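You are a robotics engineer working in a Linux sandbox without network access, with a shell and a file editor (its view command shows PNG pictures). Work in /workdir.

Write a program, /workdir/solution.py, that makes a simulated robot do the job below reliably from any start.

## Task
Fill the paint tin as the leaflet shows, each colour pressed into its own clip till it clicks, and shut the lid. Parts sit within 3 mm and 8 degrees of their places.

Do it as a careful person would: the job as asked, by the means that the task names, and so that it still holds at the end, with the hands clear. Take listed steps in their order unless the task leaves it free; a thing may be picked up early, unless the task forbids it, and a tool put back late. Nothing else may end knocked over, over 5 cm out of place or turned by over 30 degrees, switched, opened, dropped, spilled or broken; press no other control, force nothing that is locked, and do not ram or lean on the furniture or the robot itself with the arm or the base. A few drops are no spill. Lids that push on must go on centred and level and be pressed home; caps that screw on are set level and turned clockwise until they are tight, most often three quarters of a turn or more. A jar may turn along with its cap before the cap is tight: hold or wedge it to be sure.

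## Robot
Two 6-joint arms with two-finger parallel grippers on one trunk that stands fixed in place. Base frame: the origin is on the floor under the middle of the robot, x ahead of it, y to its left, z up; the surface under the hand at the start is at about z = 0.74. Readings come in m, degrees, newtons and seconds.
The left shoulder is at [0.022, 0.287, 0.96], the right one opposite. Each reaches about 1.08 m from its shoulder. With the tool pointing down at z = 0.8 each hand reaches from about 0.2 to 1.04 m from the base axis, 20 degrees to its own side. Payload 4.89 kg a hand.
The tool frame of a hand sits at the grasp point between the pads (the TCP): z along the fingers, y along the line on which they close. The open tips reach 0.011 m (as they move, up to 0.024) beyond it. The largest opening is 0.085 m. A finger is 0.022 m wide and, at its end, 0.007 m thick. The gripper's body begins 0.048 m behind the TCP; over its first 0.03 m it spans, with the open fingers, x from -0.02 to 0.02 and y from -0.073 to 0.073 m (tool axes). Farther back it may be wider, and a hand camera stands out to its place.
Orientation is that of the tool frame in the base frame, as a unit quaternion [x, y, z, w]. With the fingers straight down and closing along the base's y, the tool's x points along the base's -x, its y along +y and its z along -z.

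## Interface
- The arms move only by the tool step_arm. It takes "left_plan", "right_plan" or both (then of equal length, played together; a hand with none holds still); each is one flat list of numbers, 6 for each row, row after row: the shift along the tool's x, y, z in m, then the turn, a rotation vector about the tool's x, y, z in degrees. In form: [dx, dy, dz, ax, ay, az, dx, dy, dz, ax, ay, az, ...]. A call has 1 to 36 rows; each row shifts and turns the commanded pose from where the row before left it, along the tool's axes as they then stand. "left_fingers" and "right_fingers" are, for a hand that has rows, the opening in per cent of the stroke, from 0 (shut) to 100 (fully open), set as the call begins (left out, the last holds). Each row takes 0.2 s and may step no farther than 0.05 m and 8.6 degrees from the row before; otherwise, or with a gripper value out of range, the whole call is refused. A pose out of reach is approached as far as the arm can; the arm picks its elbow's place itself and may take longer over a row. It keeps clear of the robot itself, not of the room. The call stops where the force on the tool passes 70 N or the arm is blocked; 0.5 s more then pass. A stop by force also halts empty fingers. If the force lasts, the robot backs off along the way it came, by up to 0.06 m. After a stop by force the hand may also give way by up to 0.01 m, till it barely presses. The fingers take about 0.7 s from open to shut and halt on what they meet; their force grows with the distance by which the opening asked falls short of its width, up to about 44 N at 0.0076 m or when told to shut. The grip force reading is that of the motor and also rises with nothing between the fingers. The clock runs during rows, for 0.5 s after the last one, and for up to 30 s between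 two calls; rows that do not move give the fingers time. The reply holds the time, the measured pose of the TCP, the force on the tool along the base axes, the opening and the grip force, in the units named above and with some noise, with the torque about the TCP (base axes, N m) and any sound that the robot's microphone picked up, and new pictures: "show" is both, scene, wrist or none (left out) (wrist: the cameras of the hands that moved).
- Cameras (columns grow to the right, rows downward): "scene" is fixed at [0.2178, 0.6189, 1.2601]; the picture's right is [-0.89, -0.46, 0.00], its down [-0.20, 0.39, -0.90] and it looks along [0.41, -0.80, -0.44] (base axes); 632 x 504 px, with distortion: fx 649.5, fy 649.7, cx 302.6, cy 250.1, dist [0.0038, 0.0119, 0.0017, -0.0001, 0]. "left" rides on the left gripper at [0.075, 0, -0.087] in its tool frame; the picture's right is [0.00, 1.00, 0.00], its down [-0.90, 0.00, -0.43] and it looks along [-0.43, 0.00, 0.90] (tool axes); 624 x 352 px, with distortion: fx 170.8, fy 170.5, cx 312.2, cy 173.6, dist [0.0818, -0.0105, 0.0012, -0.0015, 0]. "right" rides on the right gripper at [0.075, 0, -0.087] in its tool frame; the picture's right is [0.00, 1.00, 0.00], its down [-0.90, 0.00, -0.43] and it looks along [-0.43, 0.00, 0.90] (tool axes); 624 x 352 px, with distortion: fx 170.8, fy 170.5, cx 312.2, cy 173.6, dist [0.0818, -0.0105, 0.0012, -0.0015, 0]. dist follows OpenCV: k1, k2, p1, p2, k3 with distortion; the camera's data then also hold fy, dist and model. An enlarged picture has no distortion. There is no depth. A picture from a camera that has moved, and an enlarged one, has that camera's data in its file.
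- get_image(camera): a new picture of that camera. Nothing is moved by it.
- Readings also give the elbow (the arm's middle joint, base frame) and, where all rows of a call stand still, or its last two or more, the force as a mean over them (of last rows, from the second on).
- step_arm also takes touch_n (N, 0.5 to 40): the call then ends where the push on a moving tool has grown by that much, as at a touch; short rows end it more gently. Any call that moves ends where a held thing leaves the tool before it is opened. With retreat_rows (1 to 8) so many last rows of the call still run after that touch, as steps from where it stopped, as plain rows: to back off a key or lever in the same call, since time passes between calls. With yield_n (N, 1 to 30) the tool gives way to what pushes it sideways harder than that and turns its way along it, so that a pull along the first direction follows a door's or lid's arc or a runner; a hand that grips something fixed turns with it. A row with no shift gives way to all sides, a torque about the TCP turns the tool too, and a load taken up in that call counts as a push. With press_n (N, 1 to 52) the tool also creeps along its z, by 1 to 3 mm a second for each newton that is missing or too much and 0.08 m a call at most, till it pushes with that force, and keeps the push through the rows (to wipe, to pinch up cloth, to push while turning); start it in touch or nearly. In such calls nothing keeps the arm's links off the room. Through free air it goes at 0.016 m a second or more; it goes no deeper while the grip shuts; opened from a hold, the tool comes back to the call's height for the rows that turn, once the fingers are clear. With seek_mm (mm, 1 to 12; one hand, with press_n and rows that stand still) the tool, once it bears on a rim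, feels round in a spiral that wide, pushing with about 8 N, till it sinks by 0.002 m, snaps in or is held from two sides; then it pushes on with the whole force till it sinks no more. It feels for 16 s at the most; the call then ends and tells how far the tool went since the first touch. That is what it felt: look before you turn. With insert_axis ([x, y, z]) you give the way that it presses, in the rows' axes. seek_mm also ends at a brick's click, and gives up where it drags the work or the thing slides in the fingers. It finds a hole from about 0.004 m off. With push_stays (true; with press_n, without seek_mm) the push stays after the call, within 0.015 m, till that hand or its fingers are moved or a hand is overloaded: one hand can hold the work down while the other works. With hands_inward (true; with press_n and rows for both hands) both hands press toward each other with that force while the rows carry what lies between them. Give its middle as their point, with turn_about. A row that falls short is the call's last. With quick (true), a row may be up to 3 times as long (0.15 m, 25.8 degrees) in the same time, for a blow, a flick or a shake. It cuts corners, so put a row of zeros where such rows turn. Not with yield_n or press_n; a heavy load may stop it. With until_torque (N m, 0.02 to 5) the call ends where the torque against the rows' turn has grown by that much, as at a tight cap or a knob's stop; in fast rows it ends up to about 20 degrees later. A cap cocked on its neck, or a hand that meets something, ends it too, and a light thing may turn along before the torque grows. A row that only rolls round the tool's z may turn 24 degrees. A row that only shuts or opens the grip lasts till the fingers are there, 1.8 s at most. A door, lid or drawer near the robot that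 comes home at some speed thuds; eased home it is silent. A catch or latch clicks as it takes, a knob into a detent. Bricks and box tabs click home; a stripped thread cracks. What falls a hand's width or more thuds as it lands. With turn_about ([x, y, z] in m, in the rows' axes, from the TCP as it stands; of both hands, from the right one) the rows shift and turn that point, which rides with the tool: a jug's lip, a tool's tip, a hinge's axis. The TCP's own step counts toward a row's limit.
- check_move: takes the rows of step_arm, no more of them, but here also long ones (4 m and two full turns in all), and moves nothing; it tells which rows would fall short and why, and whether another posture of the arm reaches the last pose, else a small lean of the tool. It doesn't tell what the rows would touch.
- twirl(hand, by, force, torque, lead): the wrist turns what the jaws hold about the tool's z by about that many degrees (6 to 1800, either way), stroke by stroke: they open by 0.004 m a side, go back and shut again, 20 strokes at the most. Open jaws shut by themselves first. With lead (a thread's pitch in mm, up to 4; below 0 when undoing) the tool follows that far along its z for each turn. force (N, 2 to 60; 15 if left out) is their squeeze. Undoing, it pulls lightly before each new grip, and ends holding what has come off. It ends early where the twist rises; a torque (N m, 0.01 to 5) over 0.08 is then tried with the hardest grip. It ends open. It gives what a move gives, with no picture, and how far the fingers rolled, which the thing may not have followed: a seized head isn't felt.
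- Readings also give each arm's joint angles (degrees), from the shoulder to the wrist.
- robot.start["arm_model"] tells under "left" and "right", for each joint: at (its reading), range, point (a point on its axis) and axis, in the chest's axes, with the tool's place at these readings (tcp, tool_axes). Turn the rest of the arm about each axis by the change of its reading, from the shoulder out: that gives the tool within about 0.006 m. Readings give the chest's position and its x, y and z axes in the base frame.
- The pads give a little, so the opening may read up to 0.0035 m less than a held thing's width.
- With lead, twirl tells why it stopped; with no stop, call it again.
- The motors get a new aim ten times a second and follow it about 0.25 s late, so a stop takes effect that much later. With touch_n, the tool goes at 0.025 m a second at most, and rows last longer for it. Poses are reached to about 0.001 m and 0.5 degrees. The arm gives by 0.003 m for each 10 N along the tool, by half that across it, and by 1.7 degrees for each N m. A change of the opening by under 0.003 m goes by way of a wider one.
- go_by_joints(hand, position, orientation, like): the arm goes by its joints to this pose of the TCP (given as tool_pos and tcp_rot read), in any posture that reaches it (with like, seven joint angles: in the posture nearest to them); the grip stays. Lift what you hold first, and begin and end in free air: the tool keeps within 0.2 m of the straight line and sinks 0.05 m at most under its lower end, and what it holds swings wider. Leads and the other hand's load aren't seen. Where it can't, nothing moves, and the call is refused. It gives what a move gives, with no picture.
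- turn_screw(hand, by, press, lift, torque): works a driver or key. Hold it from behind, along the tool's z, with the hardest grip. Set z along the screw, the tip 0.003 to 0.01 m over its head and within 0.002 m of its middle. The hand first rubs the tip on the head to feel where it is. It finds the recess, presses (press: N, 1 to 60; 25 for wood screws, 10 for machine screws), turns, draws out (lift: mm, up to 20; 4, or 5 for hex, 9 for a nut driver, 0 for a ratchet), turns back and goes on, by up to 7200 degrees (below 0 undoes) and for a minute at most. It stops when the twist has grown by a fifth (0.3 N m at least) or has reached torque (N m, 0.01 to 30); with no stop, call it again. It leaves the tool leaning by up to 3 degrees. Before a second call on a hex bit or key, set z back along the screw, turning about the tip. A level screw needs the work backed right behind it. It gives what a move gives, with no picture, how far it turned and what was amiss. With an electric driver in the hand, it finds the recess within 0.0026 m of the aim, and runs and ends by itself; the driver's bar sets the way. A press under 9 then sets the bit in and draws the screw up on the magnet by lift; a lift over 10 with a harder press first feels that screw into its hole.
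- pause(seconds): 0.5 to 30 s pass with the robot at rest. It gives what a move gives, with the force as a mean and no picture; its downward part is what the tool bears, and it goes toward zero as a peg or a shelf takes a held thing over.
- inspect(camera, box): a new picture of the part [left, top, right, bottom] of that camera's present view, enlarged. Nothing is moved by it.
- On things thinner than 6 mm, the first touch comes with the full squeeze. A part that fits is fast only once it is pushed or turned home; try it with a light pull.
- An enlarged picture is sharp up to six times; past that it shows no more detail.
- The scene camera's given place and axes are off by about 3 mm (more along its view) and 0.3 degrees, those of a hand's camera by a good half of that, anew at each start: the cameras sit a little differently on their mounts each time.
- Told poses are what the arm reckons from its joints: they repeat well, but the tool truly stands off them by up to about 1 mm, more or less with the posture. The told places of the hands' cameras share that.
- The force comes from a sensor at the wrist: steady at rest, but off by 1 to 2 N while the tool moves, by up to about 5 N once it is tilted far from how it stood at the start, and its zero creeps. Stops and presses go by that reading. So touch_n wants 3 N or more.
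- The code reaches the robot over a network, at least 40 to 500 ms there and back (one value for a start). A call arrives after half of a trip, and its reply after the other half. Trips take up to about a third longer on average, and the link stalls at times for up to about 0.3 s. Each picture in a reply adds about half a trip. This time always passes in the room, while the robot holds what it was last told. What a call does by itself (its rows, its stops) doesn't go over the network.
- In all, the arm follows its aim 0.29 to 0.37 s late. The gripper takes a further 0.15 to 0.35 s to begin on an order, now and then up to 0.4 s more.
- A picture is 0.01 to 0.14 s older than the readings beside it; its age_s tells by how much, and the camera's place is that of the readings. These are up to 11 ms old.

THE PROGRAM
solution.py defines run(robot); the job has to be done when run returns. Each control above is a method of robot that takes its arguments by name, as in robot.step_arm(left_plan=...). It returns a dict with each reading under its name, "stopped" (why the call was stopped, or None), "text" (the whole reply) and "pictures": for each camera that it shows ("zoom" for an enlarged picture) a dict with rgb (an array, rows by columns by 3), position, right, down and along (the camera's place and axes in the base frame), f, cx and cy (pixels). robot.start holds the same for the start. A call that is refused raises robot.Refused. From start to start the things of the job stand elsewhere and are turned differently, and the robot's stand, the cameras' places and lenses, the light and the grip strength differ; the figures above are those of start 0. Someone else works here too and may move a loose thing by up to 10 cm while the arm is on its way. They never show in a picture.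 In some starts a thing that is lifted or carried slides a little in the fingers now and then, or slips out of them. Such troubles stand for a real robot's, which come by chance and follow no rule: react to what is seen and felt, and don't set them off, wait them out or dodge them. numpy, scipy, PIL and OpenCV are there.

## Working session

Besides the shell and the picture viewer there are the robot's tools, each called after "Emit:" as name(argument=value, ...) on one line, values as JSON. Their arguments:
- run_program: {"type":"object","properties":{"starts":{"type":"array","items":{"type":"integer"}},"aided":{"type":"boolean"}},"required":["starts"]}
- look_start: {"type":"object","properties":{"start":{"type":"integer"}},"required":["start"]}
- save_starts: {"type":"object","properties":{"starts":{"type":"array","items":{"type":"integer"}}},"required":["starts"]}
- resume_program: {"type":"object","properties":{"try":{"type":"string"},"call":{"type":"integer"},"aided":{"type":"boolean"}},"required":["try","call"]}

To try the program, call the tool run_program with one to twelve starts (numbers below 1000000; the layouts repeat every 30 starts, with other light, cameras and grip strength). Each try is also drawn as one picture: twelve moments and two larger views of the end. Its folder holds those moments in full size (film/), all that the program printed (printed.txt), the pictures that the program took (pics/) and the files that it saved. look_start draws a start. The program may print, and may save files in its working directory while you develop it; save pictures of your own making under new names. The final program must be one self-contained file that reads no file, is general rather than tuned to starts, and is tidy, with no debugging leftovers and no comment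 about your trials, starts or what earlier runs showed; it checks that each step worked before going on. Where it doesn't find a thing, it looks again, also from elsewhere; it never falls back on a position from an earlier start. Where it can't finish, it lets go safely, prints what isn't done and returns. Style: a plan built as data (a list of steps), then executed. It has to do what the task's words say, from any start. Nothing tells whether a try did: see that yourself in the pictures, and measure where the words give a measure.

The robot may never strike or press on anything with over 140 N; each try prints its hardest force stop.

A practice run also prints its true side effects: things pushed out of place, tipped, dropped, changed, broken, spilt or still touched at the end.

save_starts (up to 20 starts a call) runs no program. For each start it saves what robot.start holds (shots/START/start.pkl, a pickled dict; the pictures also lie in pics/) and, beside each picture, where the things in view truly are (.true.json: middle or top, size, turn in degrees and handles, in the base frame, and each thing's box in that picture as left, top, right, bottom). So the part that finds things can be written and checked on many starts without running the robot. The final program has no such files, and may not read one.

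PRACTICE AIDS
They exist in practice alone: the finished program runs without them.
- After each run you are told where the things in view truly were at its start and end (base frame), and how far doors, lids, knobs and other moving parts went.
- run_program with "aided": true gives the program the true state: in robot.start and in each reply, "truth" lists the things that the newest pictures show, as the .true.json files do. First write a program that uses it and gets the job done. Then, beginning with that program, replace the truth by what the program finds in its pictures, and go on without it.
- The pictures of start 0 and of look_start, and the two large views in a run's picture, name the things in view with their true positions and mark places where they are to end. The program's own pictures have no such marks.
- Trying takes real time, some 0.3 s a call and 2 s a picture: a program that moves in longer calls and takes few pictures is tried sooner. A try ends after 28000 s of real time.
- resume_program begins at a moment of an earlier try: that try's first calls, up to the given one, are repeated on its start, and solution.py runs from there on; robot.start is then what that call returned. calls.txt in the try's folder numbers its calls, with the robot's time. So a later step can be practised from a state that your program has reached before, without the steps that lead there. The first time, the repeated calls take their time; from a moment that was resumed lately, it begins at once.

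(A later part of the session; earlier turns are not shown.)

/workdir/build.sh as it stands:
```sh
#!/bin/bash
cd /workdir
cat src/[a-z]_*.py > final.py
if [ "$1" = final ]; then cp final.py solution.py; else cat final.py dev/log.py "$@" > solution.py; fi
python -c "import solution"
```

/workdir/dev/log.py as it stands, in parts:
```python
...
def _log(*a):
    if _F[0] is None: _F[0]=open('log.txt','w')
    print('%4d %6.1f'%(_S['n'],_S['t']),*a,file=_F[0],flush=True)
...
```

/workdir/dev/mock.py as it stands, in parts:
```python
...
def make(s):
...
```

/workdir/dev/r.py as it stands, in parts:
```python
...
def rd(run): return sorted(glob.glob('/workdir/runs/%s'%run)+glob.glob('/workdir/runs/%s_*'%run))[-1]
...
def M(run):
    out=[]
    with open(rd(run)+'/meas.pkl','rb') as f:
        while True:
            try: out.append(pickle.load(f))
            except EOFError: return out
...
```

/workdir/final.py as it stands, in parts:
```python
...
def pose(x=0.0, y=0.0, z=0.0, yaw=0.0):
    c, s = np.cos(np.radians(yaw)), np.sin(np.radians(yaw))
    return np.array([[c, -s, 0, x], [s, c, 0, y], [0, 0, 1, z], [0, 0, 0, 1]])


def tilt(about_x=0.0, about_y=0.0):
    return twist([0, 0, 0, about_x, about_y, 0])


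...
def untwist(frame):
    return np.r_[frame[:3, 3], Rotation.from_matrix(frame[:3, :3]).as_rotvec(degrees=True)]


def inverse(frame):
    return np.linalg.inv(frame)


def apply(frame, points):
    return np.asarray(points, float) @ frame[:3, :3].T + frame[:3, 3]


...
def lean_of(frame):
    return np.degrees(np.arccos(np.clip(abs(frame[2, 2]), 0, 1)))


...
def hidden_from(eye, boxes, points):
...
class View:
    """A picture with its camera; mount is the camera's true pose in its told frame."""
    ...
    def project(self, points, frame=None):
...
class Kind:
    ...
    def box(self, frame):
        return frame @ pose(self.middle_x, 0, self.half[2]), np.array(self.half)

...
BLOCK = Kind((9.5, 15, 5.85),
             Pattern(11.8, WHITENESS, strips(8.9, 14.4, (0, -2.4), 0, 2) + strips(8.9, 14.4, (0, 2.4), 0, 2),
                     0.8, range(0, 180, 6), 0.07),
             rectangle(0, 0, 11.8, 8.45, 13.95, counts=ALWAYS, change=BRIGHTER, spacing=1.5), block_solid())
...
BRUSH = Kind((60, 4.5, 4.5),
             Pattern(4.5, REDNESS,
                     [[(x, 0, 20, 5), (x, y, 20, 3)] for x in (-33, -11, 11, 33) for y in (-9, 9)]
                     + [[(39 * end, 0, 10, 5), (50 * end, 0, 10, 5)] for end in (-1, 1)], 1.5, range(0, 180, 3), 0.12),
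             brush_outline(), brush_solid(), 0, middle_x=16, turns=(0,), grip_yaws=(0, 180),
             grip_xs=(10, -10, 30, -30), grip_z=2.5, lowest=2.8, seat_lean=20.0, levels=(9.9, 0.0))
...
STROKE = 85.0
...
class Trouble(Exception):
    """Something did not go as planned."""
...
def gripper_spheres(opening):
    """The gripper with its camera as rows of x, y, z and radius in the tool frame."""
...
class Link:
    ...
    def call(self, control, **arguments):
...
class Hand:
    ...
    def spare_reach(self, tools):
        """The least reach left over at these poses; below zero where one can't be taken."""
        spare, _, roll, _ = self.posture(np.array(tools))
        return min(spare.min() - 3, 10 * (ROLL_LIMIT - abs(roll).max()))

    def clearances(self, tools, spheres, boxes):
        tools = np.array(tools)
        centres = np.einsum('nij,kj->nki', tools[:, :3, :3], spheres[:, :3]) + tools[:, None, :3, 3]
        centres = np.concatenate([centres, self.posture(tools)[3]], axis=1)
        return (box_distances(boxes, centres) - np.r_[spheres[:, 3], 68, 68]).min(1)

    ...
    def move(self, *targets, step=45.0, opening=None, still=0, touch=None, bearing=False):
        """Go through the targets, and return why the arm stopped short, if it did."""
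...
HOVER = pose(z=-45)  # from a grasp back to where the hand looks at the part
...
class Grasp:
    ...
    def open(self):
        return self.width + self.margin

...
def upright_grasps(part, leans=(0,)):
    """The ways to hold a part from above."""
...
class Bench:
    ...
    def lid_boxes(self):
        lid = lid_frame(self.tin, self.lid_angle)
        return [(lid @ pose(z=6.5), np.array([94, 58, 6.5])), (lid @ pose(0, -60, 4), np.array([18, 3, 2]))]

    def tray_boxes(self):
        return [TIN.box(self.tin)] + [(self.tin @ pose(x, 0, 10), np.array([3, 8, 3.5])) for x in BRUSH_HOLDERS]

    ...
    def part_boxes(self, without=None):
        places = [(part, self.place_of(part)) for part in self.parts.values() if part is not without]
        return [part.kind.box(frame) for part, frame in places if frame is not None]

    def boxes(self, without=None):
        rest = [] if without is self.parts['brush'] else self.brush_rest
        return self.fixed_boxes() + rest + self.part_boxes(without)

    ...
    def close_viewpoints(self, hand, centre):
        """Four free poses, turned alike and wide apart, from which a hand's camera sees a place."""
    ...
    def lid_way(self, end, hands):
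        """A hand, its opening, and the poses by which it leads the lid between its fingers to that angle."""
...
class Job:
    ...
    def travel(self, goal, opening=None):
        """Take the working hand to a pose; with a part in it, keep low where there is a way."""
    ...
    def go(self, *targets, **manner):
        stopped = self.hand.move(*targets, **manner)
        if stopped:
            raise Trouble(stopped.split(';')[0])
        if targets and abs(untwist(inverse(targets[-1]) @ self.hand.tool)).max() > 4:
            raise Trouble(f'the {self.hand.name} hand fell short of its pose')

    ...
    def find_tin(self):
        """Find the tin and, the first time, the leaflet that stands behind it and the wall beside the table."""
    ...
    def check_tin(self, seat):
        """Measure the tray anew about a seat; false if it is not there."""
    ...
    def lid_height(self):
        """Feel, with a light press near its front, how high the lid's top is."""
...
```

Emit:
run_program(starts=[14,9,5], aided=true)

```text
start 14: the program ran to its end; ended at 100 s after 37 calls; force stops 0; side effects: none; picture: runs/019_start14/film.png
truly, at the start (base frame, m): paint tin middle [0.868, -0.093, 0.747], turned -76.0 degrees; travel brush middle [0.722, -0.138, 0.754], turned -72.0 degrees; dabbing pad middle [0.588, -0.162, 0.747], turned -136.0 degrees; water dipper middle [0.794, -0.322, 0.747], turned 70.0 degrees; watercolour block middle [0.911, -0.248, 0.746], turned 39.0 degrees; watercolour block middle [0.824, 0.118, 0.746], turned 95.0 degrees; watercolour block middle [0.704, -0.416, 0.746], turned 69.0 degrees; watercolour block middle [0.574, 0.001, 0.746], turned -121.0 degrees; watercolour block middle [0.701, 0.111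, 0.746], turned 157.0 degrees; watercolour block middle [0.654, -0.321, 0.746], turned -179.0 degrees; watercolour block middle [0.826, 0.062, 0.746], turned -132.0 degrees; watercolour block middle [0.854, -0.328, 0.746], turned 171.0 degrees; watercolour block middle [0.648, -0.025, 0.746], turned 75.0 degrees; watercolour block middle [0.743, -0.341, 0.746], turned 133.0 degrees; watercolour block middle [0.651, -0.093, 0.746], turned 83.0 degrees; watercolour block middle [0.657, 0.061, 0.746], turned -20.0 degrees
truly, at the end (base frame, m): paint tin middle [0.868, -0.093, 0.747], turned -76.0 degrees; travel brush middle [0.722, -0.138, 0.754], turned -72.0 degrees; dabbing pad middle [0.588, -0.162, 0.747], turned -136.0 degrees; water dipper middle [0.794, -0.322, 0.747], turned 70.0 degrees; watercolour block middle [0.911, -0.248, 0.746], turned 39.0 degrees; watercolour block middle [0.824, 0.118, 0.746], turned 95.0 degrees; watercolour block middle [0.704, -0.416, 0.746], turned 69.0 degrees; watercolour block middle [0.574, 0.001, 0.746], turned -121.0 degrees; watercolour block middle [0.701, 0.111, 0.746], turned 157.0 degrees; watercolour block middle [0.654, -0.321, 0.746], turned -179.0 degrees; watercolour block middle [0.826, 0.062, 0.746], turned -132.0 degrees; watercolour block middle [0.854, -0.328, 0.746], turned 171.0 degrees; watercolour block middle [0.648, -0.025, 0.746], turned 75.0 degrees; watercolour block middle [0.743, -0.341, 0.746], turned 133.0 degrees; watercolour block middle [0.651, -0.093, 0.746], turned 83.0 degrees; watercolour block middle [0.657, 0.061, 0.746], turned -20.0 degrees
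Counter()

start 9: the program ran to its end; ended at 98 s after 35 calls; force stops 0; side effects: none; picture: runs/019_start9/film.png
truly, at the start (base frame, m): paint tin middle [0.753, -0.156, 0.747], turned 159.0 degrees; travel brush middle [0.576, -0.075, 0.754], turned -118.0 degrees; dabbing pad middle [0.801, 0.095, 0.747], turned -99.0 degrees; water dipper middle [0.472, -0.008, 0.747], turned 124.0 degrees; watercolour block middle [0.599, -0.308, 0.746], turned 67.0 degrees; watercolour block middle [0.61, 0.056, 0.746], turned 100.0 degrees; watercolour block middle [0.694, -0.353, 0.746], turned -21.0 degrees; watercolour block middle [0.7, 0.015, 0.746], turned 27.0 degrees; watercolour block middle [0.707, 0.151, 0.746], turned -176.0 degrees; watercolour block middle [0.709, -0.464, 0.746], turned -17.0 degrees; watercolour block middle [0.66, 0.08, 0.746], turned -100.0 degrees; watercolour block middle [0.774, -0.345, 0.746], turned -74.0 degrees; watercolour block middle [0.772, 0.198, 0.746], turned 105.0 degrees; watercolour block middle [0.729, -0.276, 0.746], turned -174.0 degrees; watercolour block middle [0.562, 0.107, 0.746], turned -163.0 degrees; watercolour block middle [0.585, -0.181, 0.746], turned 145.0 degrees
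truly, at the end (base frame, m): paint tin middle [0.753, -0.156, 0.747], turned 159.0 degrees; travel brush middle [0.576, -0.075, 0.754], turned -118.0 degrees; dabbing pad middle [0.801, 0.095, 0.747], turned -99.0 degrees; water dipper middle [0.472, -0.008, 0.747], turned 124.0 degrees; watercolour block middle [0.599, -0.308, 0.746], turned 67.0 degrees; watercolour block middle [0.61, 0.056, 0.746], turned 100.0 degrees; watercolour block middle [0.694, -0.353, 0.746], turned -21.0 degrees; watercolour block middle [0.7, 0.015, 0.746], turned 27.0 degrees; watercolour block middle [0.707, 0.151, 0.746], turned -176.0 degrees; watercolour block middle [0.709, -0.464, 0.746], turned -17.0 degrees; watercolour block middle [0.66, 0.08, 0.746], turned -100.0 degrees; watercolour block middle [0.774, -0.345, 0.746], turned -74.0 degrees; watercolour block middle [0.772, 0.198, 0.746], turned 105.0 degrees; watercolour block middle [0.729, -0.276, 0.746], turned -174.0 degrees; watercolour block middle [0.562, 0.107, 0.746], turned -163.0 degrees; watercolour block middle [0.585, -0.181, 0.746], turned 145.0 degrees
Counter()

start 5: the program ran to its end; ended at 103 s after 35 calls; force stops 0; side effects: none; picture: runs/019_start5/film.png
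truly, at the start (base frame, m): paint tin middle [0.657, -0.213, 0.747], turned -92.0 degrees; travel brush middle [0.557, -0.166, 0.754], turned -98.0 degrees; dabbing pad middle [0.584, 0.025, 0.747], turned 147.0 degrees; water dipper middle [0.751, -0.35, 0.747], turned 10.0 degrees; watercolour block middle [0.688, -0.088, 0.746], turned 92.0 degrees; watercolour block middle [0.711, -0.026, 0.746], turned -24.0 degrees; watercolour block middle [0.713, -0.408, 0.746], turned -120.0 degrees; watercolour block middle [0.382, -0.194, 0.746], turned -61.0 degrees; watercolour block middle [0.624, -0.421, 0.746], turned 15.0 degrees; watercolour block middle [0.484, -0.251, 0.746], turned 6.0 degrees; watercolour block middle [0.768, 0.04, 0.746], turned -76.0 degrees; watercolour block middle [0.731, -0.547, 0.746], turned 151.0 degrees; watercolour block middle [0.455, -0.118, 0.746], turned -7.0 degrees; watercolour block middle [0.406, -0.364, 0.746], turned -109.0 degrees; watercolour block middle [0.637, -0.079, 0.746], turned -127.0 degrees; watercolour block middle [0.56, -0.384, 0.746], turned 107.0 degrees
truly, at the end (base frame, m): paint tin middle [0.657, -0.213, 0.747], turned -92.0 degrees; travel brush middle [0.557, -0.166, 0.754], turned -98.0 degrees; dabbing pad middle [0.584, 0.025, 0.747], turned 147.0 degrees; water dipper middle [0.751, -0.35, 0.747], turned 10.0 degrees; watercolour block middle [0.688, -0.088, 0.746], turned 92.0 degrees; watercolour block middle [0.711, -0.026, 0.746], turned -24.0 degrees; watercolour block middle [0.713, -0.408, 0.746], turned -120.0 degrees; watercolour block middle [0.382, -0.194, 0.746], turned -61.0 degrees; watercolour block middle [0.624, -0.421, 0.746], turned 15.0 degrees; watercolour block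 middle [0.484, -0.251, 0.746], turned 6.0 degrees; watercolour block middle [0.768, 0.04, 0.746], turned -76.0 degrees; watercolour block middle [0.731, -0.547, 0.746], turned 151.0 degrees; watercolour block middle [0.455, -0.118, 0.746], turned -7.0 degrees; watercolour block middle [0.406, -0.364, 0.746], turned -109.0 degrees; watercolour block middle [0.637, -0.079, 0.746], turned -127.0 degrees; watercolour block middle [0.56, -0.384, 0.746], turned 107.0 degrees
Counter()
```

```bash
cd /workdir; for s in 14 9 5; do sed -n '/swing_lid/,$p' runs/019_start$s/log.txt | cut -c1-100 | grep -v "cpu"; done; ls runs/019_start5 runs/019_start5/film; grep -n -i "lid" runs/017_start53/printed.txt | head
```

```text
  34   91.9     step_arm stopped:  12 (right hand): TOUCH as was asked; the commanded pose now lies 
  35   93.9   lid 24.057087053598707
  32   88.9     step_arm stopped:  12 (right hand): TOUCH as was asked; the commanded pose now lies 
  33   90.8   lid 24.457087053598684
  32   95.4     step_arm stopped:  11 (right hand): TOUCH as was asked; the commanded pose now lies 
  33   97.5   lid 24.257087053598752
runs/019_start5:
calls.txt
film
film.png
log.txt
meas.pkl
p0003.pkl
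p0005.pkl
p0006.pkl
p0008.pkl
p0010.pkl
p0012.pkl
p0018.pkl
p0023.pkl
p0035.pkl
pics
printed.txt
solution.py

runs/019_start5/film:
00_0s.png
01_7s.png
02_18s.png
03_28s.png
04_34s.png
05_49s.png
06_58s.png
07_75s.png
08_82s.png
09_88s.png
10_102s.png
11_103s.png
```

```bash
cd /workdir; cat > dev/e8.py <<'E'


# ---- development only: deliberate drops to exercise the recovery
_travel=Job.travel; _dropped=set(); _rng=[None]
def _tr(self,goal,opening=None):
    g=self.held; h=self.hand; b=self.bench
    if g and g.rest is None and g.part.name not in _dropped:
        _dropped.add(g.part.name)
        if _rng[0] is None: _rng[0]=np.random.default_rng(int(abs(b.tin[0,3]*100)))
        rng=_rng[0]
        if rng.random()<(0.4 if g.part.kind is BLOCK else 0.7):
            for _ in range(200):
                t=pose(*rng.uniform(-70,70,2))@goal@pose(yaw=rng.uniform(-40,40))@tilt(0,rng.uniform(-35,35))
                if h.spare_reach([t])>5 and h.clearances([t],gripper_spheres(45),b.boxes())[0]>8: break
            _travel(self,t); h.move(opening=g.width+12,still=3); _log('DROP',g.part.name)
            raise Trouble('test drop')
    return _travel(self,goal,opening)
Job.travel=_tr
_lc=Job.look_closely
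def _lc2(self,part,centre):
    _lc(self,part,centre)
    T=self.link.call('get_image',camera=self.hand.name).get('truth') or []
    c=[t for t in T if t['name']==dict(pad='dabbing pad',dipper='water dipper',brush='travel brush').get(part.name,'watercolour block')]
    if c and part.frame is not None:
        m=part.kind.box(part.frame)[0][:3,3]; t=min(c,key=lambda t:np.linalg.norm(np.array(t['centre'])*1000-m))
        _log('   TRUTH err',m-1000*np.array(t['centre']),'tilt',t.get('tilt'),'in tin',apply(inverse(self.bench.tin),m).round(),'seated',part.seated)
Job.look_closely=_lc2
E
./build.sh dev/e8.py
```

```text
(no output)
```

Emit:
run_program(starts=[6,10,11,15], aided=true)

```text
start 6: the program ran to its end; ended at 1576 s after 712 calls; force stops 0; side effects: none; picture: runs/020_start6/film.png
truly, at the start (base frame, m): paint tin middle [0.656, -0.166, 0.747], turned -163.0 degrees; travel brush middle [0.632, -0.004, 0.754], turned -65.0 degrees; dabbing pad middle [0.478, -0.207, 0.747], turned 101.0 degrees; water dipper middle [0.556, -0.028, 0.747], turned -70.0 degrees; watercolour block middle [0.409, -0.018, 0.746], turned -25.0 degrees; watercolour block middle [0.441, 0.108, 0.746], turned 108.0 degrees; watercolour block middle [0.79, -0.359, 0.746], turned 139.0 degrees; watercolour block middle [0.745, 0.016, 0.746], turned -19.0 degrees; watercolour block middle [0.529, 0.141, 0.746], turned -124.0 degrees; watercolour block middle [0.442, -0.099, 0.746], turned -147.0 degrees; watercolour block middle [0.652, 0.169, 0.746], turned -120.0 degrees; watercolour block middle [0.7, -0.378, 0.746], turned 173.0 degrees; watercolour block middle [0.519, 0.05, 0.746], turned 3.0 degrees; watercolour block middle [0.558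, -0.339, 0.746], turned 136.0 degrees; watercolour block middle [0.352, -0.07, 0.746], turned 161.0 degrees; watercolour block middle [0.476, -0.313, 0.746], turned -58.0 degrees
truly, at the end (base frame, m): paint tin middle [0.652, -0.168, 0.747], turned -163.0 degrees; travel brush middle [0.666, -0.164, 0.752], turned -163.0 degrees; dabbing pad middle [0.592, -0.217, 0.752], turned -163.0 degrees; water dipper middle [0.574, -0.16, 0.753], turned -85.0 degrees; watercolour block middle [0.733, -0.178, 0.752], turned 17.0 degrees; watercolour block middle [0.711, -0.185, 0.752], turned 17.0 degrees; watercolour block middle [0.668, -0.198, 0.752], turned 17.0 degrees; watercolour block middle [0.647, -0.204, 0.752], turned -163.0 degrees; watercolour block middle [0.625, -0.21, 0.752], turned -163.0 degrees; watercolour block middle [0.714, -0.115, 0.752], turned -163.0 degrees; watercolour block middle [0.671, -0.128, 0.752], turned 17.0 degrees; watercolour block middle [0.649, -0.134, 0.752], turned -164.0 degrees; watercolour block middle [0.628, -0.141, 0.752], turned 16.0 degrees; watercolour block middle [0.606, -0.147, 0.752], turned 17.0 degrees
tan: test drop; trying again
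grey: test drop; trying again
black: test drop; trying again
pad: test drop; trying again

start 10: the program ran to its end; ended at 1784 s after 729 calls; force stops 0; side effects: none; picture: runs/020_start10/film.png
truly, at the start (base frame, m): paint tin middle [0.624, -0.113, 0.747], turned -86.0 degrees; travel brush middle [0.523, -0.152, 0.754], turned -87.0 degrees; dabbing pad middle [0.447, -0.044, 0.747], turned -163.0 degrees; water dipper middle [0.578, 0.027, 0.747], turned -124.0 degrees; watercolour block middle [0.468, -0.232, 0.746], turned -97.0 degrees; watercolour block middle [0.535, 0.187, 0.746], turned 153.0 degrees; watercolour block middle [0.68, -0.334, 0.746], turned -166.0 degrees; watercolour block middle [0.336, -0.006, 0.746], turned 134.0 degrees; watercolour block middle [0.63, 0.081, 0.746], turned 178.0 degrees; watercolour block middle [0.407, -0.303, 0.746], turned 60.0 degrees; watercolour block middle [0.556, 0.105, 0.746], turned 9.0 degrees; watercolour block middle [0.513, -0.35, 0.746], turned 67.0 degrees; watercolour block middle [0.556, -0.297, 0.746], turned 70.0 degrees; watercolour block middle [0.344, -0.144, 0.746], turned -13.0 degrees; watercolour block middle [0.774, 0.16, 0.746], turned 101.0 degrees; watercolour block middle [0.721, -0.258, 0.746], turned -152.0 degrees
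truly, at the end (base frame, m): paint tin middle [0.626, -0.113, 0.747], turned -86.0 degrees; travel brush middle [0.626, -0.099, 0.752], turned -86.0 degrees; dabbing pad middle [0.661, -0.182, 0.752], turned 94.0 degrees; water dipper middle [0.601, -0.187, 0.753], turned 54.0 degrees; watercolour block middle [0.654, -0.037, 0.752], turned -86.0 degrees; watercolour block middle [0.656, -0.059, 0.752], turned -86.0 degrees; watercolour block middle [0.657, -0.082, 0.752], turned -86.0 degrees; watercolour block middle [0.659, -0.104, 0.752], turned -86.0 degrees; watercolour block middle [0.66, -0.127, 0.752], turned -86.0 degrees; watercolour block middle [0.662, -0.149, 0.752], turned -86.0 degrees; watercolour block middle [0.588, -0.042, 0.752], turned 94.0 degrees; watercolour block middle [0.59, -0.064, 0.752], turned 94.0 degrees; watercolour block middle [0.591, -0.086, 0.752], turned 94.0 degrees; watercolour block middle [0.593, -0.109, 0.752], turned 94.0 degrees; watercolour block middle [0.595, -0.131, 0.752], turned 94.0 degrees; watercolour block middle [0.596, -0.153, 0.752], turned -86.0 degrees
orange: test drop; trying again
pink: test drop; trying again
black: test drop; trying again
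dipper: test drop; trying again
brush: test drop; trying again
brush: it is not where it was; trying again

start 11: the program ran to its end; ended at 1326 s after 643 calls; force stops 0; side effects: none; picture: runs/020_start11/film.png
truly, at the start (base frame, m): paint tin middle [0.735, -0.113, 0.747], turned -83.0 degrees; travel brush middle [0.578, -0.19, 0.754], turned -81.0 degrees; dabbing pad middle [0.708, 0.086, 0.747], turned 117.0 degrees; water dipper middle [0.541, -0.32, 0.747], turned -75.0 degrees; watercolour block middle [0.572, -0.379, 0.746], turned 92.0 degrees; watercolour block middle [0.849, 0.08, 0.746], turned 6.0 degrees; watercolour block middle [0.587, -0.078, 0.746], turned -108.0 degrees; watercolour block middle [0.542, 0.013, 0.746], turned -133.0 degrees; watercolour block middle [0.85, -0.017, 0.746], turned 85.0 degrees; watercolour block middle [0.782, -0.312, 0.746], turned -153.0 degrees; watercolour block middle [0.621, 0.001, 0.746], turned -110.0 degrees; watercolour block middle [0.841, -0.346, 0.746], turned 84.0 degrees; watercolour block middle [0.807, 0.08, 0.746], turned 146.0 degrees; watercolour block middle [0.83, -0.285, 0.746], turned -15.0 degrees; watercolour block middle [0.488, -0.108, 0.746], turned -111.0 degrees; watercolour block middle [0.467, -0.041, 0.746], turned -171.0 degrees
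truly, at the end (base frame, m): paint tin middle [0.736, -0.113, 0.747], turned -83.0 degrees; travel brush middle [0.734, -0.099, 0.752], turned -83.0 degrees; dabbing pad middle [0.773, -0.18, 0.752], turned -84.0 degrees; watercolour block middle [0.76, -0.036, 0.752], turned -83.0 degrees; watercolour block middle [0.762, -0.058, 0.752], turned 96.0 degrees; watercolour block middle [0.765, -0.08, 0.752], turned -83.0 degrees; watercolour block middle [0.768, -0.102, 0.752], turned -84.0 degrees; watercolour block middle [0.77, -0.125, 0.752], turned 96.0 degrees; watercolour block middle [0.773, -0.147, 0.752], turned 97.0 degrees; watercolour block middle [0.694, -0.043, 0.752], turned -83.0 degrees; watercolour block middle [0.697, -0.065, 0.752], turned 96.0 degrees; watercolour block middle [0.699, -0.088, 0.752], turned -84.0 degrees; watercolour block middle [0.702, -0.11, 0.752], turned -83.0 degrees; watercolour block middle [0.705, -0.132, 0.752], turned -84.0 degrees; watercolour block middle [0.707, -0.154, 0.752], turned 97.0 degrees
yellow: it is not where it was; trying again
yellow: stopped in row 25 (right hand): the held thing left the tool; trying again
red: test drop; trying again
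purple: test drop; trying again
green: test drop; trying again
brown: test drop; trying again
brush: test drop; trying again

start 15: the program ran to its end; ended at 1884 s after 874 calls; force stops 0; side effects: none; picture: runs/020_start15/film.png
truly, at the start (base frame, m): paint tin middle [0.665, -0.089, 0.747], turned 22.0 degrees; travel brush middle [0.518, -0.001, 0.754], turned -100.0 degrees; dabbing pad middle [0.357, 0.024, 0.747], turned -13.0 degrees; water dipper middle [0.528, -0.297, 0.747], turned 88.0 degrees; watercolour block middle [0.605, 0.079, 0.746], turned -27.0 degrees; watercolour block middle [0.651, 0.183, 0.746], turned -93.0 degrees; watercolour block middle [0.633, -0.455, 0.746], turned -136.0 degrees; watercolour block middle [0.485, 0.132, 0.746], turned -83.0 degrees; watercolour block middle [0.694, 0.048, 0.746], turned -30.0 degrees; watercolour block middle [0.515, -0.095, 0.746], turned 88.0 degrees; watercolour block middle [0.799, 0.162, 0.746], turned -153.0 degrees; watercolour block middle [0.695, -0.249, 0.746], turned -16.0 degrees; watercolour block middle [0.761, -0.282, 0.746], turned 174.0 degrees; watercolour block middle [0.472, -0.33, 0.746], turned 158.0 degrees; watercolour block middle [0.684, 0.126, 0.746], turned -112.0 degrees; watercolour block middle [0.709, -0.397, 0.746], turned 102.0 degrees
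truly, at the end (base frame, m): paint tin middle [0.663, -0.089, 0.747], turned 21.0 degrees; travel brush middle [0.65, -0.095, 0.752], turned 21.0 degrees; dabbing pad middle [0.718, -0.035, 0.752], turned -159.0 degrees; water dipper middle [0.741, -0.091, 0.753], turned 127.0 degrees; watercolour block middle [0.665, -0.053, 0.752], turned -159.0 degrees; watercolour block middle [0.686, -0.045, 0.752], turned 21.0 degrees; watercolour block middle [0.605, -0.146, 0.752], turned 21.0 degrees; watercolour block middle [0.689, -0.114, 0.752], turned 21.0 degrees; watercolour block middle [0.71, -0.106, 0.752], turned -159.0 degrees
orange: test drop; trying again
red: test drop; trying again
purple: it does not sit in the fingers as it was taken; trying again
green: test drop; trying again
tan: test drop; trying again
dipper: test drop; trying again
pad: test drop; trying again
brush: the fingers did not close on it; trying again
brush: test drop; trying again
```

```bash
cd /workdir; cat > dev/s.sh <<'E'
#!/bin/bash
# summary of unusual events
for d in /workdir/runs/$1*; do echo "== $(basename $d) miss $(grep -c 'home False' $d/log.txt) $(grep -o 'heard: [a-z, ]*' $d/log.txt | sed 's/heard://' | tr -d , | tr ' ' '\n' | grep . | sort | uniq -c | tr -s ' \n' ' ') $(grep ' lid [0-9]' $d/log.txt | awk '{printf "lid %.1f ",$4}') $(grep calibrate $d/log.txt | cut -c24- | tr '\n' ' ')"
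[ -n "$2" ] && grep -E "DROP|TROUBLE|fallen|TRUTH|rest |False, |search|pop|thud" $d/log.txt | grep -v "test drop" | sed -E 's/ +/ /g; s/^ ?([0-9]+) [0-9.]+/\1/; s/fallen \[[^]]*\]/fallen/; s/step_arm stopped: //; s/ cpu [0-9]+//' | tr -d "'" | cut -c1-110; done; true
E
chmod +x dev/s.sh; dev/s.sh 020 v
```

```text
== 020_start10 miss 1  12 snap 1 thud  lid 24.0  ight True [ 0.94 -0.39 -1.88] eft True [0.22 0.87 0.86] 
10 search 400
60 DROP orange
71 fallen score 1.01 [694.21 18.91 749.53] tilt 89
72 TRUTH err [ 0.21 -0.09 0.53] tilt 90 in tin [-127. 79. 10.] seated False
72 pick (orange, right, np.float64(30.0), lean 16, False, 166, rest 0)
92 fallen score 0.93 [524.96 -0.32 749.53] tilt 91
93 TRUTH err [-0.04 -1.32 0.53] tilt 90 in tin [-120. -91. 10.] seated False
93 pick (orange, right, np.float64(30.0), lean 46, False, 106, rest 1)
113 fallen score 1.02 [500.01 -25.63 746.21] tilt 5
114 TRUTH err [ 0.01 -0.63 -0.15] tilt 0 in tin [ -97. -118. 6.] seated False
162 DROP pink
172 fallen score 0.97 [ 598.7 -147.79 754.35] tilt 14
173 TRUTH err [-0.3 -1.79 0.35] tilt 11 in tin [ 32. -29. 14.] seated False
173 pick (pink, right, np.float64(19.000000000000004), lean 14, False, 60, rest 1)
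193 fallen score 0.98 [ 626.46 -273.93 745.77] tilt 1
194 TRUTH err [ 1.46 -0.93 -0.15] tilt 0 in tin [160. -10. 6.] seated False
361 DROP black
371 fallen score 1.02 [ 670.12 -259.72 749.75] tilt 91
372 TRUTH err [ 0.12 -0.72 0.75] tilt 90 in tin [150. 31. 10.] seated False
372 pick (black, right, np.float64(30.0), lean 46, False, 67, rest 1)
392 fallen score 1.05 [ 676.51 -275.86 746.05] tilt 7
393 TRUTH err [ 0.51 -0.86 -0.15] tilt 0 in tin [167. 36. 6.] seated False
422 DROP dipper
432 fallen score 0.96 [ 608.68 -140.21 765.09] tilt 3
433 TRUTH err [-0.32 -1.21 0.09] tilt 0 in tin [ 25. -20. 25.] seated False
433 pick (dipper, right, 28, lean 3, False, 16, rest 1)
453 fallen score 0.98 [ 626.11 -275.37 747.55] tilt 0
454 TRUTH err [ 0.11 -1.37 0.5 ] tilt 0 in tin [161. -12. 8.] seated False
510 DROP brush
521 fallen score 0.94 [ 627.35 -127.64 755.63] tilt 6
522 TRUTH err [-0.65 -1.64 0.63] tilt 94 in tin [14. 0. 16.] seated False
540 fallen score 0.93 [ 627.47 -127.35 755.4 ] tilt 5
541 TRUTH err [-0.53 -1.35 0.4 ] tilt 94 in tin [14. 0. 15.] seated False
559 fallen score 0.94 [ 627.45 -127.25 755.46] tilt 5
560 TRUTH err [-0.55 -1.25 0.46] tilt 94 in tin [14. 0. 15.] seated False
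578 fallen score 0.94 [ 627.61 -127.55 755.14] tilt 5
579 TRUTH err [-0.39 -1.55 0.14] tilt 95 in tin [14. 0. 15.] seated False
597 fallen score 0.93 [ 627.47 -127.54 755.5 ] tilt 6
598 TRUTH err [-0.53 -1.54 0.5 ] tilt 95 in tin [14. 0. 15.] seated False
616 fallen score 0.94 [ 627.5 -127.55 755.83] tilt 5
617 TRUTH err [-0.5 -1.55 0.83] tilt 95 in tin [14. 0. 16.] seated False
617 pick (brush, right, 9.0, lean 35, False, 279, None)
620 TROUBLE pick it is not where it was
629 fallen score 0.94 [ 627.46 -127.53 755.65] tilt 5
630 TRUTH err [-0.54 -1.53 0.65] tilt 95 in tin [14. 0. 16.] seated False
648 fallen score 0.94 [ 627.5 -127.51 755.08] tilt 5
649 TRUTH err [-0.5 -1.51 0.08] tilt 95 in tin [14. 0. 15.] seated False
667 fallen score 0.93 [ 627.74 -127.54 755.74] tilt 6
668 TRUTH err [-0.26 -1.54 0.74] tilt 95 in tin [14. 1. 16.] seated False
668 pick (brush, right, 9.0, lean 36, False, 248, None)
722 None [heard: thud] [ 571.8 -118.5 780. ] [0.2, 0.5, -2.1] 0.0439
== 020_start11 miss 0  12 snap  lid 24.6  ight True [-0.45  0.57  1.28] eft True [ 1.51 -0.55 -1.25] 
10 search 400
40 TROUBLE pick it is not where it was
49 fallen score 0.88 [ 545.98 -424.93 746.4 ] tilt 2
50 TRUTH err [-0.02 0.07 -0.15] tilt 0 in tin [ 287. -224. 6.] seated False
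59 TROUBLE insert stopped in row 25 (right hand): the held thing left the tool
69 fallen score 1.00 [ 660.6 -270.47 746.75] tilt 3
70 TRUTH err [-0.4 0.53 -0.15] tilt 0 in tin [147. -91. 6.] seated False
122 DROP red
133 fallen score 1.01 [708.11 -1.02 747.06] tilt 5
134 TRUTH err [-1.89 0.98 -0.15] tilt 0 in tin [-115. -14. 6.] seated False
172 pick (purple, left, 30, lean 30, False, 176, None)
183 DROP purple
194 fallen score 0.98 [629.28 45.56 745.81] tilt 1
195 TRUTH err [-0.72 -0.44 -0.15] tilt 0 in tin [-171. -87. 6.] seated False
263 DROP green
273 fallen score 1.01 [698.31 -86.66 753.22] tilt 17
274 TRUTH err [-0.69 -0.66 0.22] tilt 13 in tin [-30. -34. 13.] seated False
274 pick (green, right, np.float64(30.000000000000004), lean 2, False, 37, rest 1)
294 fallen score 0.98 [599.51 -74.05 746.64] tilt 9
295 TRUTH err [-1.49 -0.05 0.64] tilt 0 in tin [ -54. -130. 7.] seated False
295 pick (green, right, np.float64(30.000000000000004), lean 6, False, 8, rest 1)
315 fallen score 1.00 [599.74 -75.28 746.49] tilt 8
316 TRUTH err [-1.26 0.72 0.49] tilt 0 in tin [ -53. -130. 6.] seated False
316 pick (green, right, np.float64(30.0), lean 7, False, 9, rest 1)
336 fallen score 1.00 [599.62 -76.68 746.76] tilt 9
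337 TRUTH err [-1.38 0.32 0.76] tilt 0 in tin [ -52. -131. 7.] seated False
337 pick (green, right, np.float64(30.000000000000004), lean 6, False, 8, rest 1)
357 fallen score 0.99 [599.66 -76.73 745.95] tilt 2
358 TRUTH err [-0.34 -0.73 -0.15] tilt 0 in tin [ -52. -131. 6.] seated False
406 DROP brown
416 fallen score 0.90 [ 723.07 -174.73 759.12] tilt 92
417 TRUTH err [-0.93 0.27 1.12] tilt 90 in tin [ 59. -20. 19.] seated False
417 pick (brown, right, np.float64(30.0), lean 47, False, 109, rest 1)
436 search 130 3
547 DROP brush
558 fallen score 0.51 [674.41 -54.62 748.61] tilt 2
559 search 130 3
575 fallen score 0.53 [ 807.01 -169.6 752.17] tilt 1
584 fallen score 0.55 [792.34 -41.61 752.14] tilt 3
593 fallen score 0.90 [ 588.88 -110.43 745.23] tilt 1
594 TRUTH err [-0.12 -0.43 0.5 ] tilt 139 in tin [ -19. -145. 4.] seated False
== 020_start15 miss 4  12 snap 1 thud  lid 24.0  ight True [-0.19  1.33 -2.04] eft True [ 1.99 -0.31 -0.14] 
10 search 400
60 DROP orange
70 fallen score 0.94 [665.18 -92.52 754.96] tilt 91
71 TRUTH err [-0.82 0.48 -0.04] tilt 90 in tin [-1. -3. 15.] seated False
71 pick (orange, right, np.float64(11.700000000000005), lean 1, False, 191, rest 0)
91 fallen score 0.97 [ 724.91 -174.81 749.6 ] tilt 90
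92 TRUTH err [-0.09 0.19 0.6 ] tilt 90 in tin [ 25. -102. 10.] seated False
92 pick (orange, right, np.float64(30.0), lean 45, False, 54, rest 1)
112 fallen score 0.97 [ 625.07 -225.19 746.95] tilt 2
113 TRUTH err [ 0.07 -0.19 -0.15] tilt 0 in tin [ -87. -112. 6.] seated False
132 pick (red, right, 19.0, lean 20, False, 120, None)
142 DROP red
151 fallen score 1.04 [ 702.37 -472.05 746.29] tilt 174
152 TRUTH err [-0.63 -0.05 0.29] tilt 180 in tin [-105. -370. 6.] seated False
152 pick (red, right, np.float64(19.000000000000007), lean 50, False, 216, rest 0)
173 fallen score 0.95 [ 625.69 -325.58 755.16] tilt 90
174 TRUTH err [-0.31 0.42 0.16] tilt 90 in tin [-123. -206. 15.] seated False
174 pick (red, right, np.float64(19.000000000000004), lean 45, False, 61, rest 1)
194 fallen score 0.99 [ 624.42 -275.09 746.2 ] tilt 2
195 TRUTH err [-0.58 -0.09 -0.15] tilt 0 in tin [-106. -159. 6.] seated False
233 pick (purple, left, 19.0, lean 30, False, 156, None)
243 TROUBLE pick it does not sit in the fingers as it was taken
245 DROP purple
256 fallen score 0.99 [736.16 142.33 746.4 ] tilt 179
257 TRUTH err [0.16 0.33 0.4 ] tilt 180 in tin [152. 189. 6.] seated False
257 pick (purple, left, np.float64(19.000000000000007), lean 46, False, 202, rest 0)
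277 fallen score 0.98 [625.73 150.02 755.37] tilt 90
278 TRUTH err [-0.27 0.02 0.37] tilt 90 in tin [ 52. 236. 15.] seated False
278 pick (purple, left, np.float64(19.0), lean 45, False, 47, rest 1)
298 fallen score 1.05 [626.95 100.06 746.47] tilt 2
299 TRUTH err [ 1.95 0.06 -0.15] tilt 0 in tin [ 35. 190. 6.] seated False
395 DROP green
405 fallen score 1.00 [676.93 -71.11 761.98] tilt 20
406 TRUTH err [-0.07 0.89 -0.02] tilt 17 in tin [18. 10. 22.] seated False
406 pick (green, right, np.float64(19.000000000000004), lean 8, False, 29, rest 1)
426 fallen score 1.00 [ 725.25 -175.6 746.25] tilt 2
427 TRUTH err [-0.75 0.4 -0.15] tilt 0 in tin [ 24. -105. 6.] seated False
456 DROP tan
466 fallen score 0.76 [ 536.93 -164.82 746.44] tilt 179
467 search 130 3
481 fallen score 0.72 [ 668.14 -121.29 744.67] tilt 180
490 fallen score 0.71 [622.71 -68.09 761.23] tilt 147
499 fallen score 0.67 [580.27 -86.39 761.33] tilt 161
508 fallen score 0.93 [ 536.58 -164.67 746.55] tilt 177
509 TRUTH err [-0.42 0.33 0.55] tilt 180 in tin [-145. -25. 7.] seated False
509 pick (tan, right, np.float64(30.000000000000004), lean 43, False, 200, rest 0)
529 fallen score 0.87 [ 551.08 -175.12 749.77] tilt 88
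530 TRUTH err [ 0.08 -0.12 0.77] tilt 90 in tin [-136. -40. 10.] seated False
530 pick (tan, right, np.float64(30.0), lean 43, False, 56, rest 1)
550 fallen score 0.94 [ 524.98 -149.6 746.51] tilt 4
551 TRUTH err [-0.02 0.4 -0.15] tilt 0 in tin [-151. -7. 6.] seated False
638 DROP dipper
648 fallen score 0.97 [ 710.93 -113.66 764.84] tilt 1
649 TRUTH err [-0.07 0.34 -0.16] tilt 0 in tin [ 36. -41. 25.] seated False
649 pick (dipper, right, 28, lean 1, False, 15, rest 1)
669 fallen score 0.96 [ 700.34 -199.74 748.23] tilt 2
670 TRUTH err [-0.66 0.26 0.5 ] tilt 0 in tin [ -4. -117. 8.] seated False
699 DROP pad
710 fallen score 0.77 [756.99 6.6 746.4 ] tilt 1
711 TRUTH err [-1.01 -0.4 0. ] tilt 0 in tin [123. 55. 7.] seated False
730 pick (brush, right, 9.0, lean 0, False, 60, None)
738 TROUBLE pick the fingers did not close on it
747 fallen score 0.87 [517.57 -0.76 754.88] tilt 0
748 TRUTH err [-0.43 0.24 0.88] tilt 11 in tin [-103. 134. 15.] seated False
759 DROP brush
769 fallen score 0.91 [ 570.36 -105.6 754.77] tilt 11
770 TRUTH err [-0.64 0.4 -0.23] tilt 40 in tin [-92. 17. 15.] seated False
770 pick (brush, right, 9.0, lean 11, False, 60, None)
810 fallen score 0.94 [634.05 -98.94 756.05] tilt 5
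811 TRUTH err [-0.95 0.06 1.05] tilt 34 in tin [-30. 1. 16.] seated False
871 None [heard: thud] [ 676.4 -126. 794.6] [0.4, -0.7, 0.0] 0.0088
== 020_start6 miss 0  1 pop 13 snap  lid 24.2  ight True [-0.02 -1.77 -0.79] 
10 search 400
70 pick (red, right, 19.0, lean 0, False, 60, None)
207 DROP tan
217 fallen score 0.99 [ 599.89 -116.23 753.13] tilt 30
218 TRUTH err [-0.11 -0.23 -0.87] tilt 31 in tin [ 36. -64. 13.] seated False
218 pick (tan, right, np.float64(30.0), lean 24, False, 16, rest 1)
238 fallen score 0.96 [499.73 -99.61 746.59] tilt 3
239 TRUTH err [-0.27 0.39 -0.15] tilt 0 in tin [ 128. -108. 6.] seated False
258 pick (brown, right, 19.0, lean 10, False, 90, None)
300 DROP grey
310 fallen score 0.88 [ 656.68 -167.19 755.26] tilt 90
311 TRUTH err [-0.32 -0.19 0.26] tilt 90 in tin [-4. 1. 15.] seated False
311 pick (grey, right, np.float64(30.0), lean 1, False, 212, rest 0)
331 fallen score 0.96 [599.86 -75.72 749.43] tilt 96
332 TRUTH err [-0.14 -0.72 0.43] tilt 90 in tin [ 24. -103. 9.] seated False
332 pick (grey, right, np.float64(30.0), lean 6, False, 162, rest 0)
352 fallen score 0.96 [599.34 -73.82 749.33] tilt 95
353 TRUTH err [ 0.34 -0.82 0.33] tilt 90 in tin [ 24. -105. 9.] seated False
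353 pick (grey, right, np.float64(30.0), lean 5, False, 162, rest 0)
373 fallen score 0.96 [600.11 -73.75 749.75] tilt 93
374 TRUTH err [ 0.11 -0.75 0.75] tilt 90 in tin [ 23. -105. 10.] seated False
374 pick (grey, right, np.float64(30.0), lean 4, False, 162, rest 0)
394 fallen score 0.97 [600.05 -74.26 749.26] tilt 95
395 TRUTH err [ 0.05 -0.26 0.26] tilt 90 in tin [ 24. -104. 9.] seated False
395 pick (grey, right, np.float64(30.0), lean 5, False, 162, rest 0)
415 fallen score 0.95 [599.23 -73.79 749.43] tilt 93
416 TRUTH err [-0.77 -0.79 0.43] tilt 90 in tin [ 24. -105. 9.] seated False
416 pick (grey, right, np.float64(30.0), lean 3, False, 162, rest 0)
436 fallen score 1.00 [599.81 -74.03 749.66] tilt 92
437 TRUTH err [-0.19 -0.03 0.66] tilt 90 in tin [ 24. -105. 10.] seated False
437 pick (grey, right, np.float64(30.0), lean 3, False, 162, rest 0)
457 fallen score 0.96 [600.52 -75.76 749.88] tilt 94
458 TRUTH err [-0.48 -0.76 0.88] tilt 90 in tin [ 24. -103. 10.] seated False
458 pick (grey, right, np.float64(30.0), lean 49, False, 71, rest 1)
478 fallen score 1.01 [ 500.88 -100.05 746.31] tilt 3
479 TRUTH err [-0.12 -0.05 -0.15] tilt 0 in tin [ 126. -108. 6.] seated False
495 None [heard: pop] [ 627.4 -141.4 776.5] [-0.6, 0.0, 2.5] 0.0299
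508 DROP black
518 fallen score 0.89 [ 577.13 -111.9 749.4 ] tilt 91
519 TRUTH err [0.13 0.1 0.4 ] tilt 90 in tin [ 56. -75. 9.] seated False
519 pick (black, right, np.float64(11.700000000000008), lean 44, False, 203, rest 0)
539 fallen score 0.89 [524.53 -99.79 749.63] tilt 93
540 TRUTH err [0.53 0.21 0.63] tilt 90 in tin [ 103. -102. 10.] seated False
540 pick (black, right, np.float64(30.0), lean 48, False, 49, rest 1)
560 fallen score 1.02 [ 499.91 -101.02 746.12] tilt 6
561 TRUTH err [-0.09 -0.02 -0.15] tilt 0 in tin [ 127. -108. 6.] seated False
609 DROP pad
619 fallen score 0.70 [ 581.42 -192.51 755.86] tilt 3
620 TRUTH err [-0.58 0.49 -0.14] tilt 2 in tin [75. 3. 16.] seated False
620 pick (pad, right, np.float64(26.000000000000007), lean 12, False, 53, rest 1)
640 fallen score 0.72 [ 525.41 -250.02 746.84] tilt 1
641 TRUTH err [-0.59 -0.02 0. ] tilt 0 in tin [145. 42. 7.] seated False
```

```bash
cd /workdir; awk '$1>=730 && $1<=738' runs/020_start15/log.txt | cut -c1-200; awk '$1>=790 && $1<=803' runs/020_start15/log.txt | grep -v free| cut -c1-170;  awk '$1>=860' runs/020_start15/log.txt | cut -c1-170; tail -14 runs/020_start15/calls.txt | cut -c1-150; cd dev; cat > t14.py <<'E'
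from mock import *
run='020_start10'; ns,kn,a,f,s=pickle.load(open(rd(run)+'/f0521.pkl','rb'))
job=make(10); b=job.bench; b.tin=[m['frame'] for m in M(run) if m['who']=='check_tin' and m['n']<521][-1]
for p in b.parts.values(): p.seated=True
part=b.parts['brush']; part.seated=False; part.frame=f; print(untwist(inverse(b.tin)@f)); h=job.hands[0]
for g in upright_grasps(part):
    t=f@g.hold; sp=gripper_spheres(g.width+6); eye=(t@HOVER@h.camera)[:3,3]
    print('%s st %.0f reach %.0f lid %.1f tray %.1f parts %.1f room %.1f'%(g.hold[:3,3],lean_of(t),h.spare_reach([t]),*[h.clearances([t],sp,x)[0] for x in (b.lid_boxes(),b.tray_boxes(),b.part_boxes(part),b.room)]),hidden_from(eye,b.boxes(part),apply(f,BRUSH.outline[:,:3])).mean())
E
python t14.py
```

```text
 730 1608.8     measure shows_in_seat pad q [1.   0.73] [718.65 -33.66 745.5   21.42   0.  ] d [0.48 1.12 0.   0.   0.   0.33]
 730 1608.8 secure_clips cpu 341
 730 1608.8 fit brush cpu 341
 730 1608.8 pick ('brush', 'right', 9.0, 'lean 0', False, 60, None) cpu 342
 733 1615.7     measure pick brush q [1.   0.81] [ 520.07   15.42  749.9  -100.02    0.  ] d [ 0.18 -0.42  0.    0.    0.   -0.  ]
 738 1625.9 TROUBLE pick the fingers did not close on it
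 738 1625.9 recover cpu 342
 738 1625.9 find_again brush cpu 342
 738 1625.9 look_closely brush cpu 342
 790 1751.7   opening 8.8
 790 1751.7 insert cpu 370
 792 1755.5     measure check_tin tin q [0.97 1.  ] [662.25 -88.69 740.    21.1    0.  ] d [0.06 0.07 0.   0.   0.   0.01]
 793 1755.5     measure check_hold brush q [0.67 0.94] [633.81 -99.99 772.34  20.98   0.26] d [-0.15 -0.02  0.    0.   -0.    0.14]
 794 1757.4 press_home cpu 371
 797 1762.2   home True [0.33 0.26 3.7  0.23 0.22 0.2 ]
 801 1766.8     measure shows_in_seat brush q [0.67 0.62] [639.52 -96.37 747.3   21.24   0.  ] d [7.03 1.01 0.   0.   0.   0.14]
 801 1766.8 secure_clips cpu 371
 801 1766.8 find_again brush cpu 371
 801 1766.8 look_closely brush cpu 371
 860 1840.1     measure shows_in_seat block q [1. 1.] [602.36 -76.63 745.5   20.88   0.  ] d [ 0.19 -0.06  0.    0.    0.   -0.26]
 861 1840.1     measure shows_in_seat block q [1. 1.] [ 605.25 -146.27  745.5    21.24    0.  ] d [ 0.17 -0.06  0.    0.    0.    0.11]
 862 1840.1     measure shows_in_seat pad q [0.81 0.79] [718.7  -35.06 745.5   21.71   0.  ] d [ 0.09 -0.23  0.    0.    0.    0.57]
 862 1840.1 shut_lid cpu 387
 862 1840.1 swing_lid 0 cpu 387
 868 1867.2 lid_height cpu 387
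 871 1873.8     step_arm stopped: None ['heard: thud'] [ 676.4 -126.   794.6] [0.4, -0.7, 0.0] 0.0088
 872 1877.2     step_arm stopped:  13 (right hand): TOUCH as was asked; the commanded pose now lies on the row's line, as far along as the tool  [] [ 676.8 -125.7  788.3]
 873 1879.1   lid 23.957087053598684
 873 1879.1 recover cpu 387
 873 1879.1 park cpu 387
861 1841.5 s inspect
862 1841.8 s inspect
863 1843.7 s step_arm
864 1845.3 s step_arm
865 1848.1 s step_arm
866 1856.7 s step_arm
867 1864.0 s step_arm
868 1867.2 s step_arm
869 1869.4 s step_arm
870 1871.0 s step_arm
871 1873.8 s step_arm
872 1877.2 s step_arm
873 1879.1 s step_arm
874 1883.9 s step_arm
[-1.14  2.73  9.53 -0.39 -5.8  -9.25]
[10.    0.   26.85] st 6 reach 268 lid 24.6 tray 0.6 parts 0.4 room 132.3 0.025
[10.   -0.   26.85] st 6 reach 268 lid 24.6 tray 0.6 parts 0.4 room 132.3 0.025
[-10.     0.    26.85] st 6 reach 257 lid 20.9 tray 0.0 parts -1.8 room 129.7 0.025
[-10.    -0.    26.85] st 6 reach 257 lid 20.9 tray 0.0 parts -1.8 room 129.7 0.025
[30.    0.   26.85] st 6 reach 279 lid 28.3 tray 0.6 parts -0.4 room 134.9 0.025
[30.   -0.   26.85] st 6 reach 279 lid 28.3 tray 0.6 parts -0.4 room 134.9 0.025
[-30.     0.    26.85] st 6 reach 245 lid 17.1 tray -2.0 parts -5.0 room 127.1 0.025
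[-30.    -0.    26.85] st 6 reach 245 lid 17.1 tray -2.0 parts -5.0 room 127.1 0.025
```

```bash
cd /workdir; awk '$1==620 || $1==671|| $1==672' runs/020_start10/log.txt | cut -c1-170; cat > dev/e7.py <<'E'


def run(robot):
    job=Job(robot); job.find_tin(); b=job.bench; h=job.hand
    job.travel(b.close_viewpoints(h,apply(b.tin,[0,-10,15]))[0],STROKE); job.check_tin(pose())
    sc=View(robot.start['pictures']['scene']); c=sc.project(apply(b.tin,[0,0,50])); ims=[]
    def snap():
        ims.append(cv2.resize(robot.inspect(camera='scene',box=[int(x) for x in (max(c[0]-95,0),c[1]-80,c[0]+95,c[1]+80)])['pictures']['zoom']['rgb'][:,:,::-1],(300,250)))
    hand,gap,tools=b.lid_way(0,job.hands); job.travel(tools[0],gap); job.go(tools[1],step=5,touch=6)
    cuts=[2,21,28,40,52,58,61,71]
    for i,j in zip(cuts,cuts[1:]):
        print(hand.move(*tools[i:j],touch=8),job.link.heard); snap()
    job.go(hand.aim@HOVER,step=6); snap(); print(job.lid_height(),job.link.heard)
    cv2.imwrite('lid.png',np.vstack([np.hstack(ims[:4]),np.hstack(ims[4:])]))
E
./build.sh dev/e7.py
```

```text
 620 1502.8     measure pick brush q [0.5  0.91] [ 629.55 -111.36  749.81  -95.14    5.35] d [-0.79  0.51  0.    0.    0.    0.01]
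 620 1502.8 TROUBLE pick it is not where it was
 620 1502.8 recover cpu 246
 620 1502.8 find_again brush cpu 246
 620 1502.8 look_closely brush cpu 246
 671 1668.5     measure pick brush q [1.  0.9] [ 629.6  -110.78  749.54  -95.2     5.68] d [-1.39  0.39  0.    0.   -0.    0.01]
```

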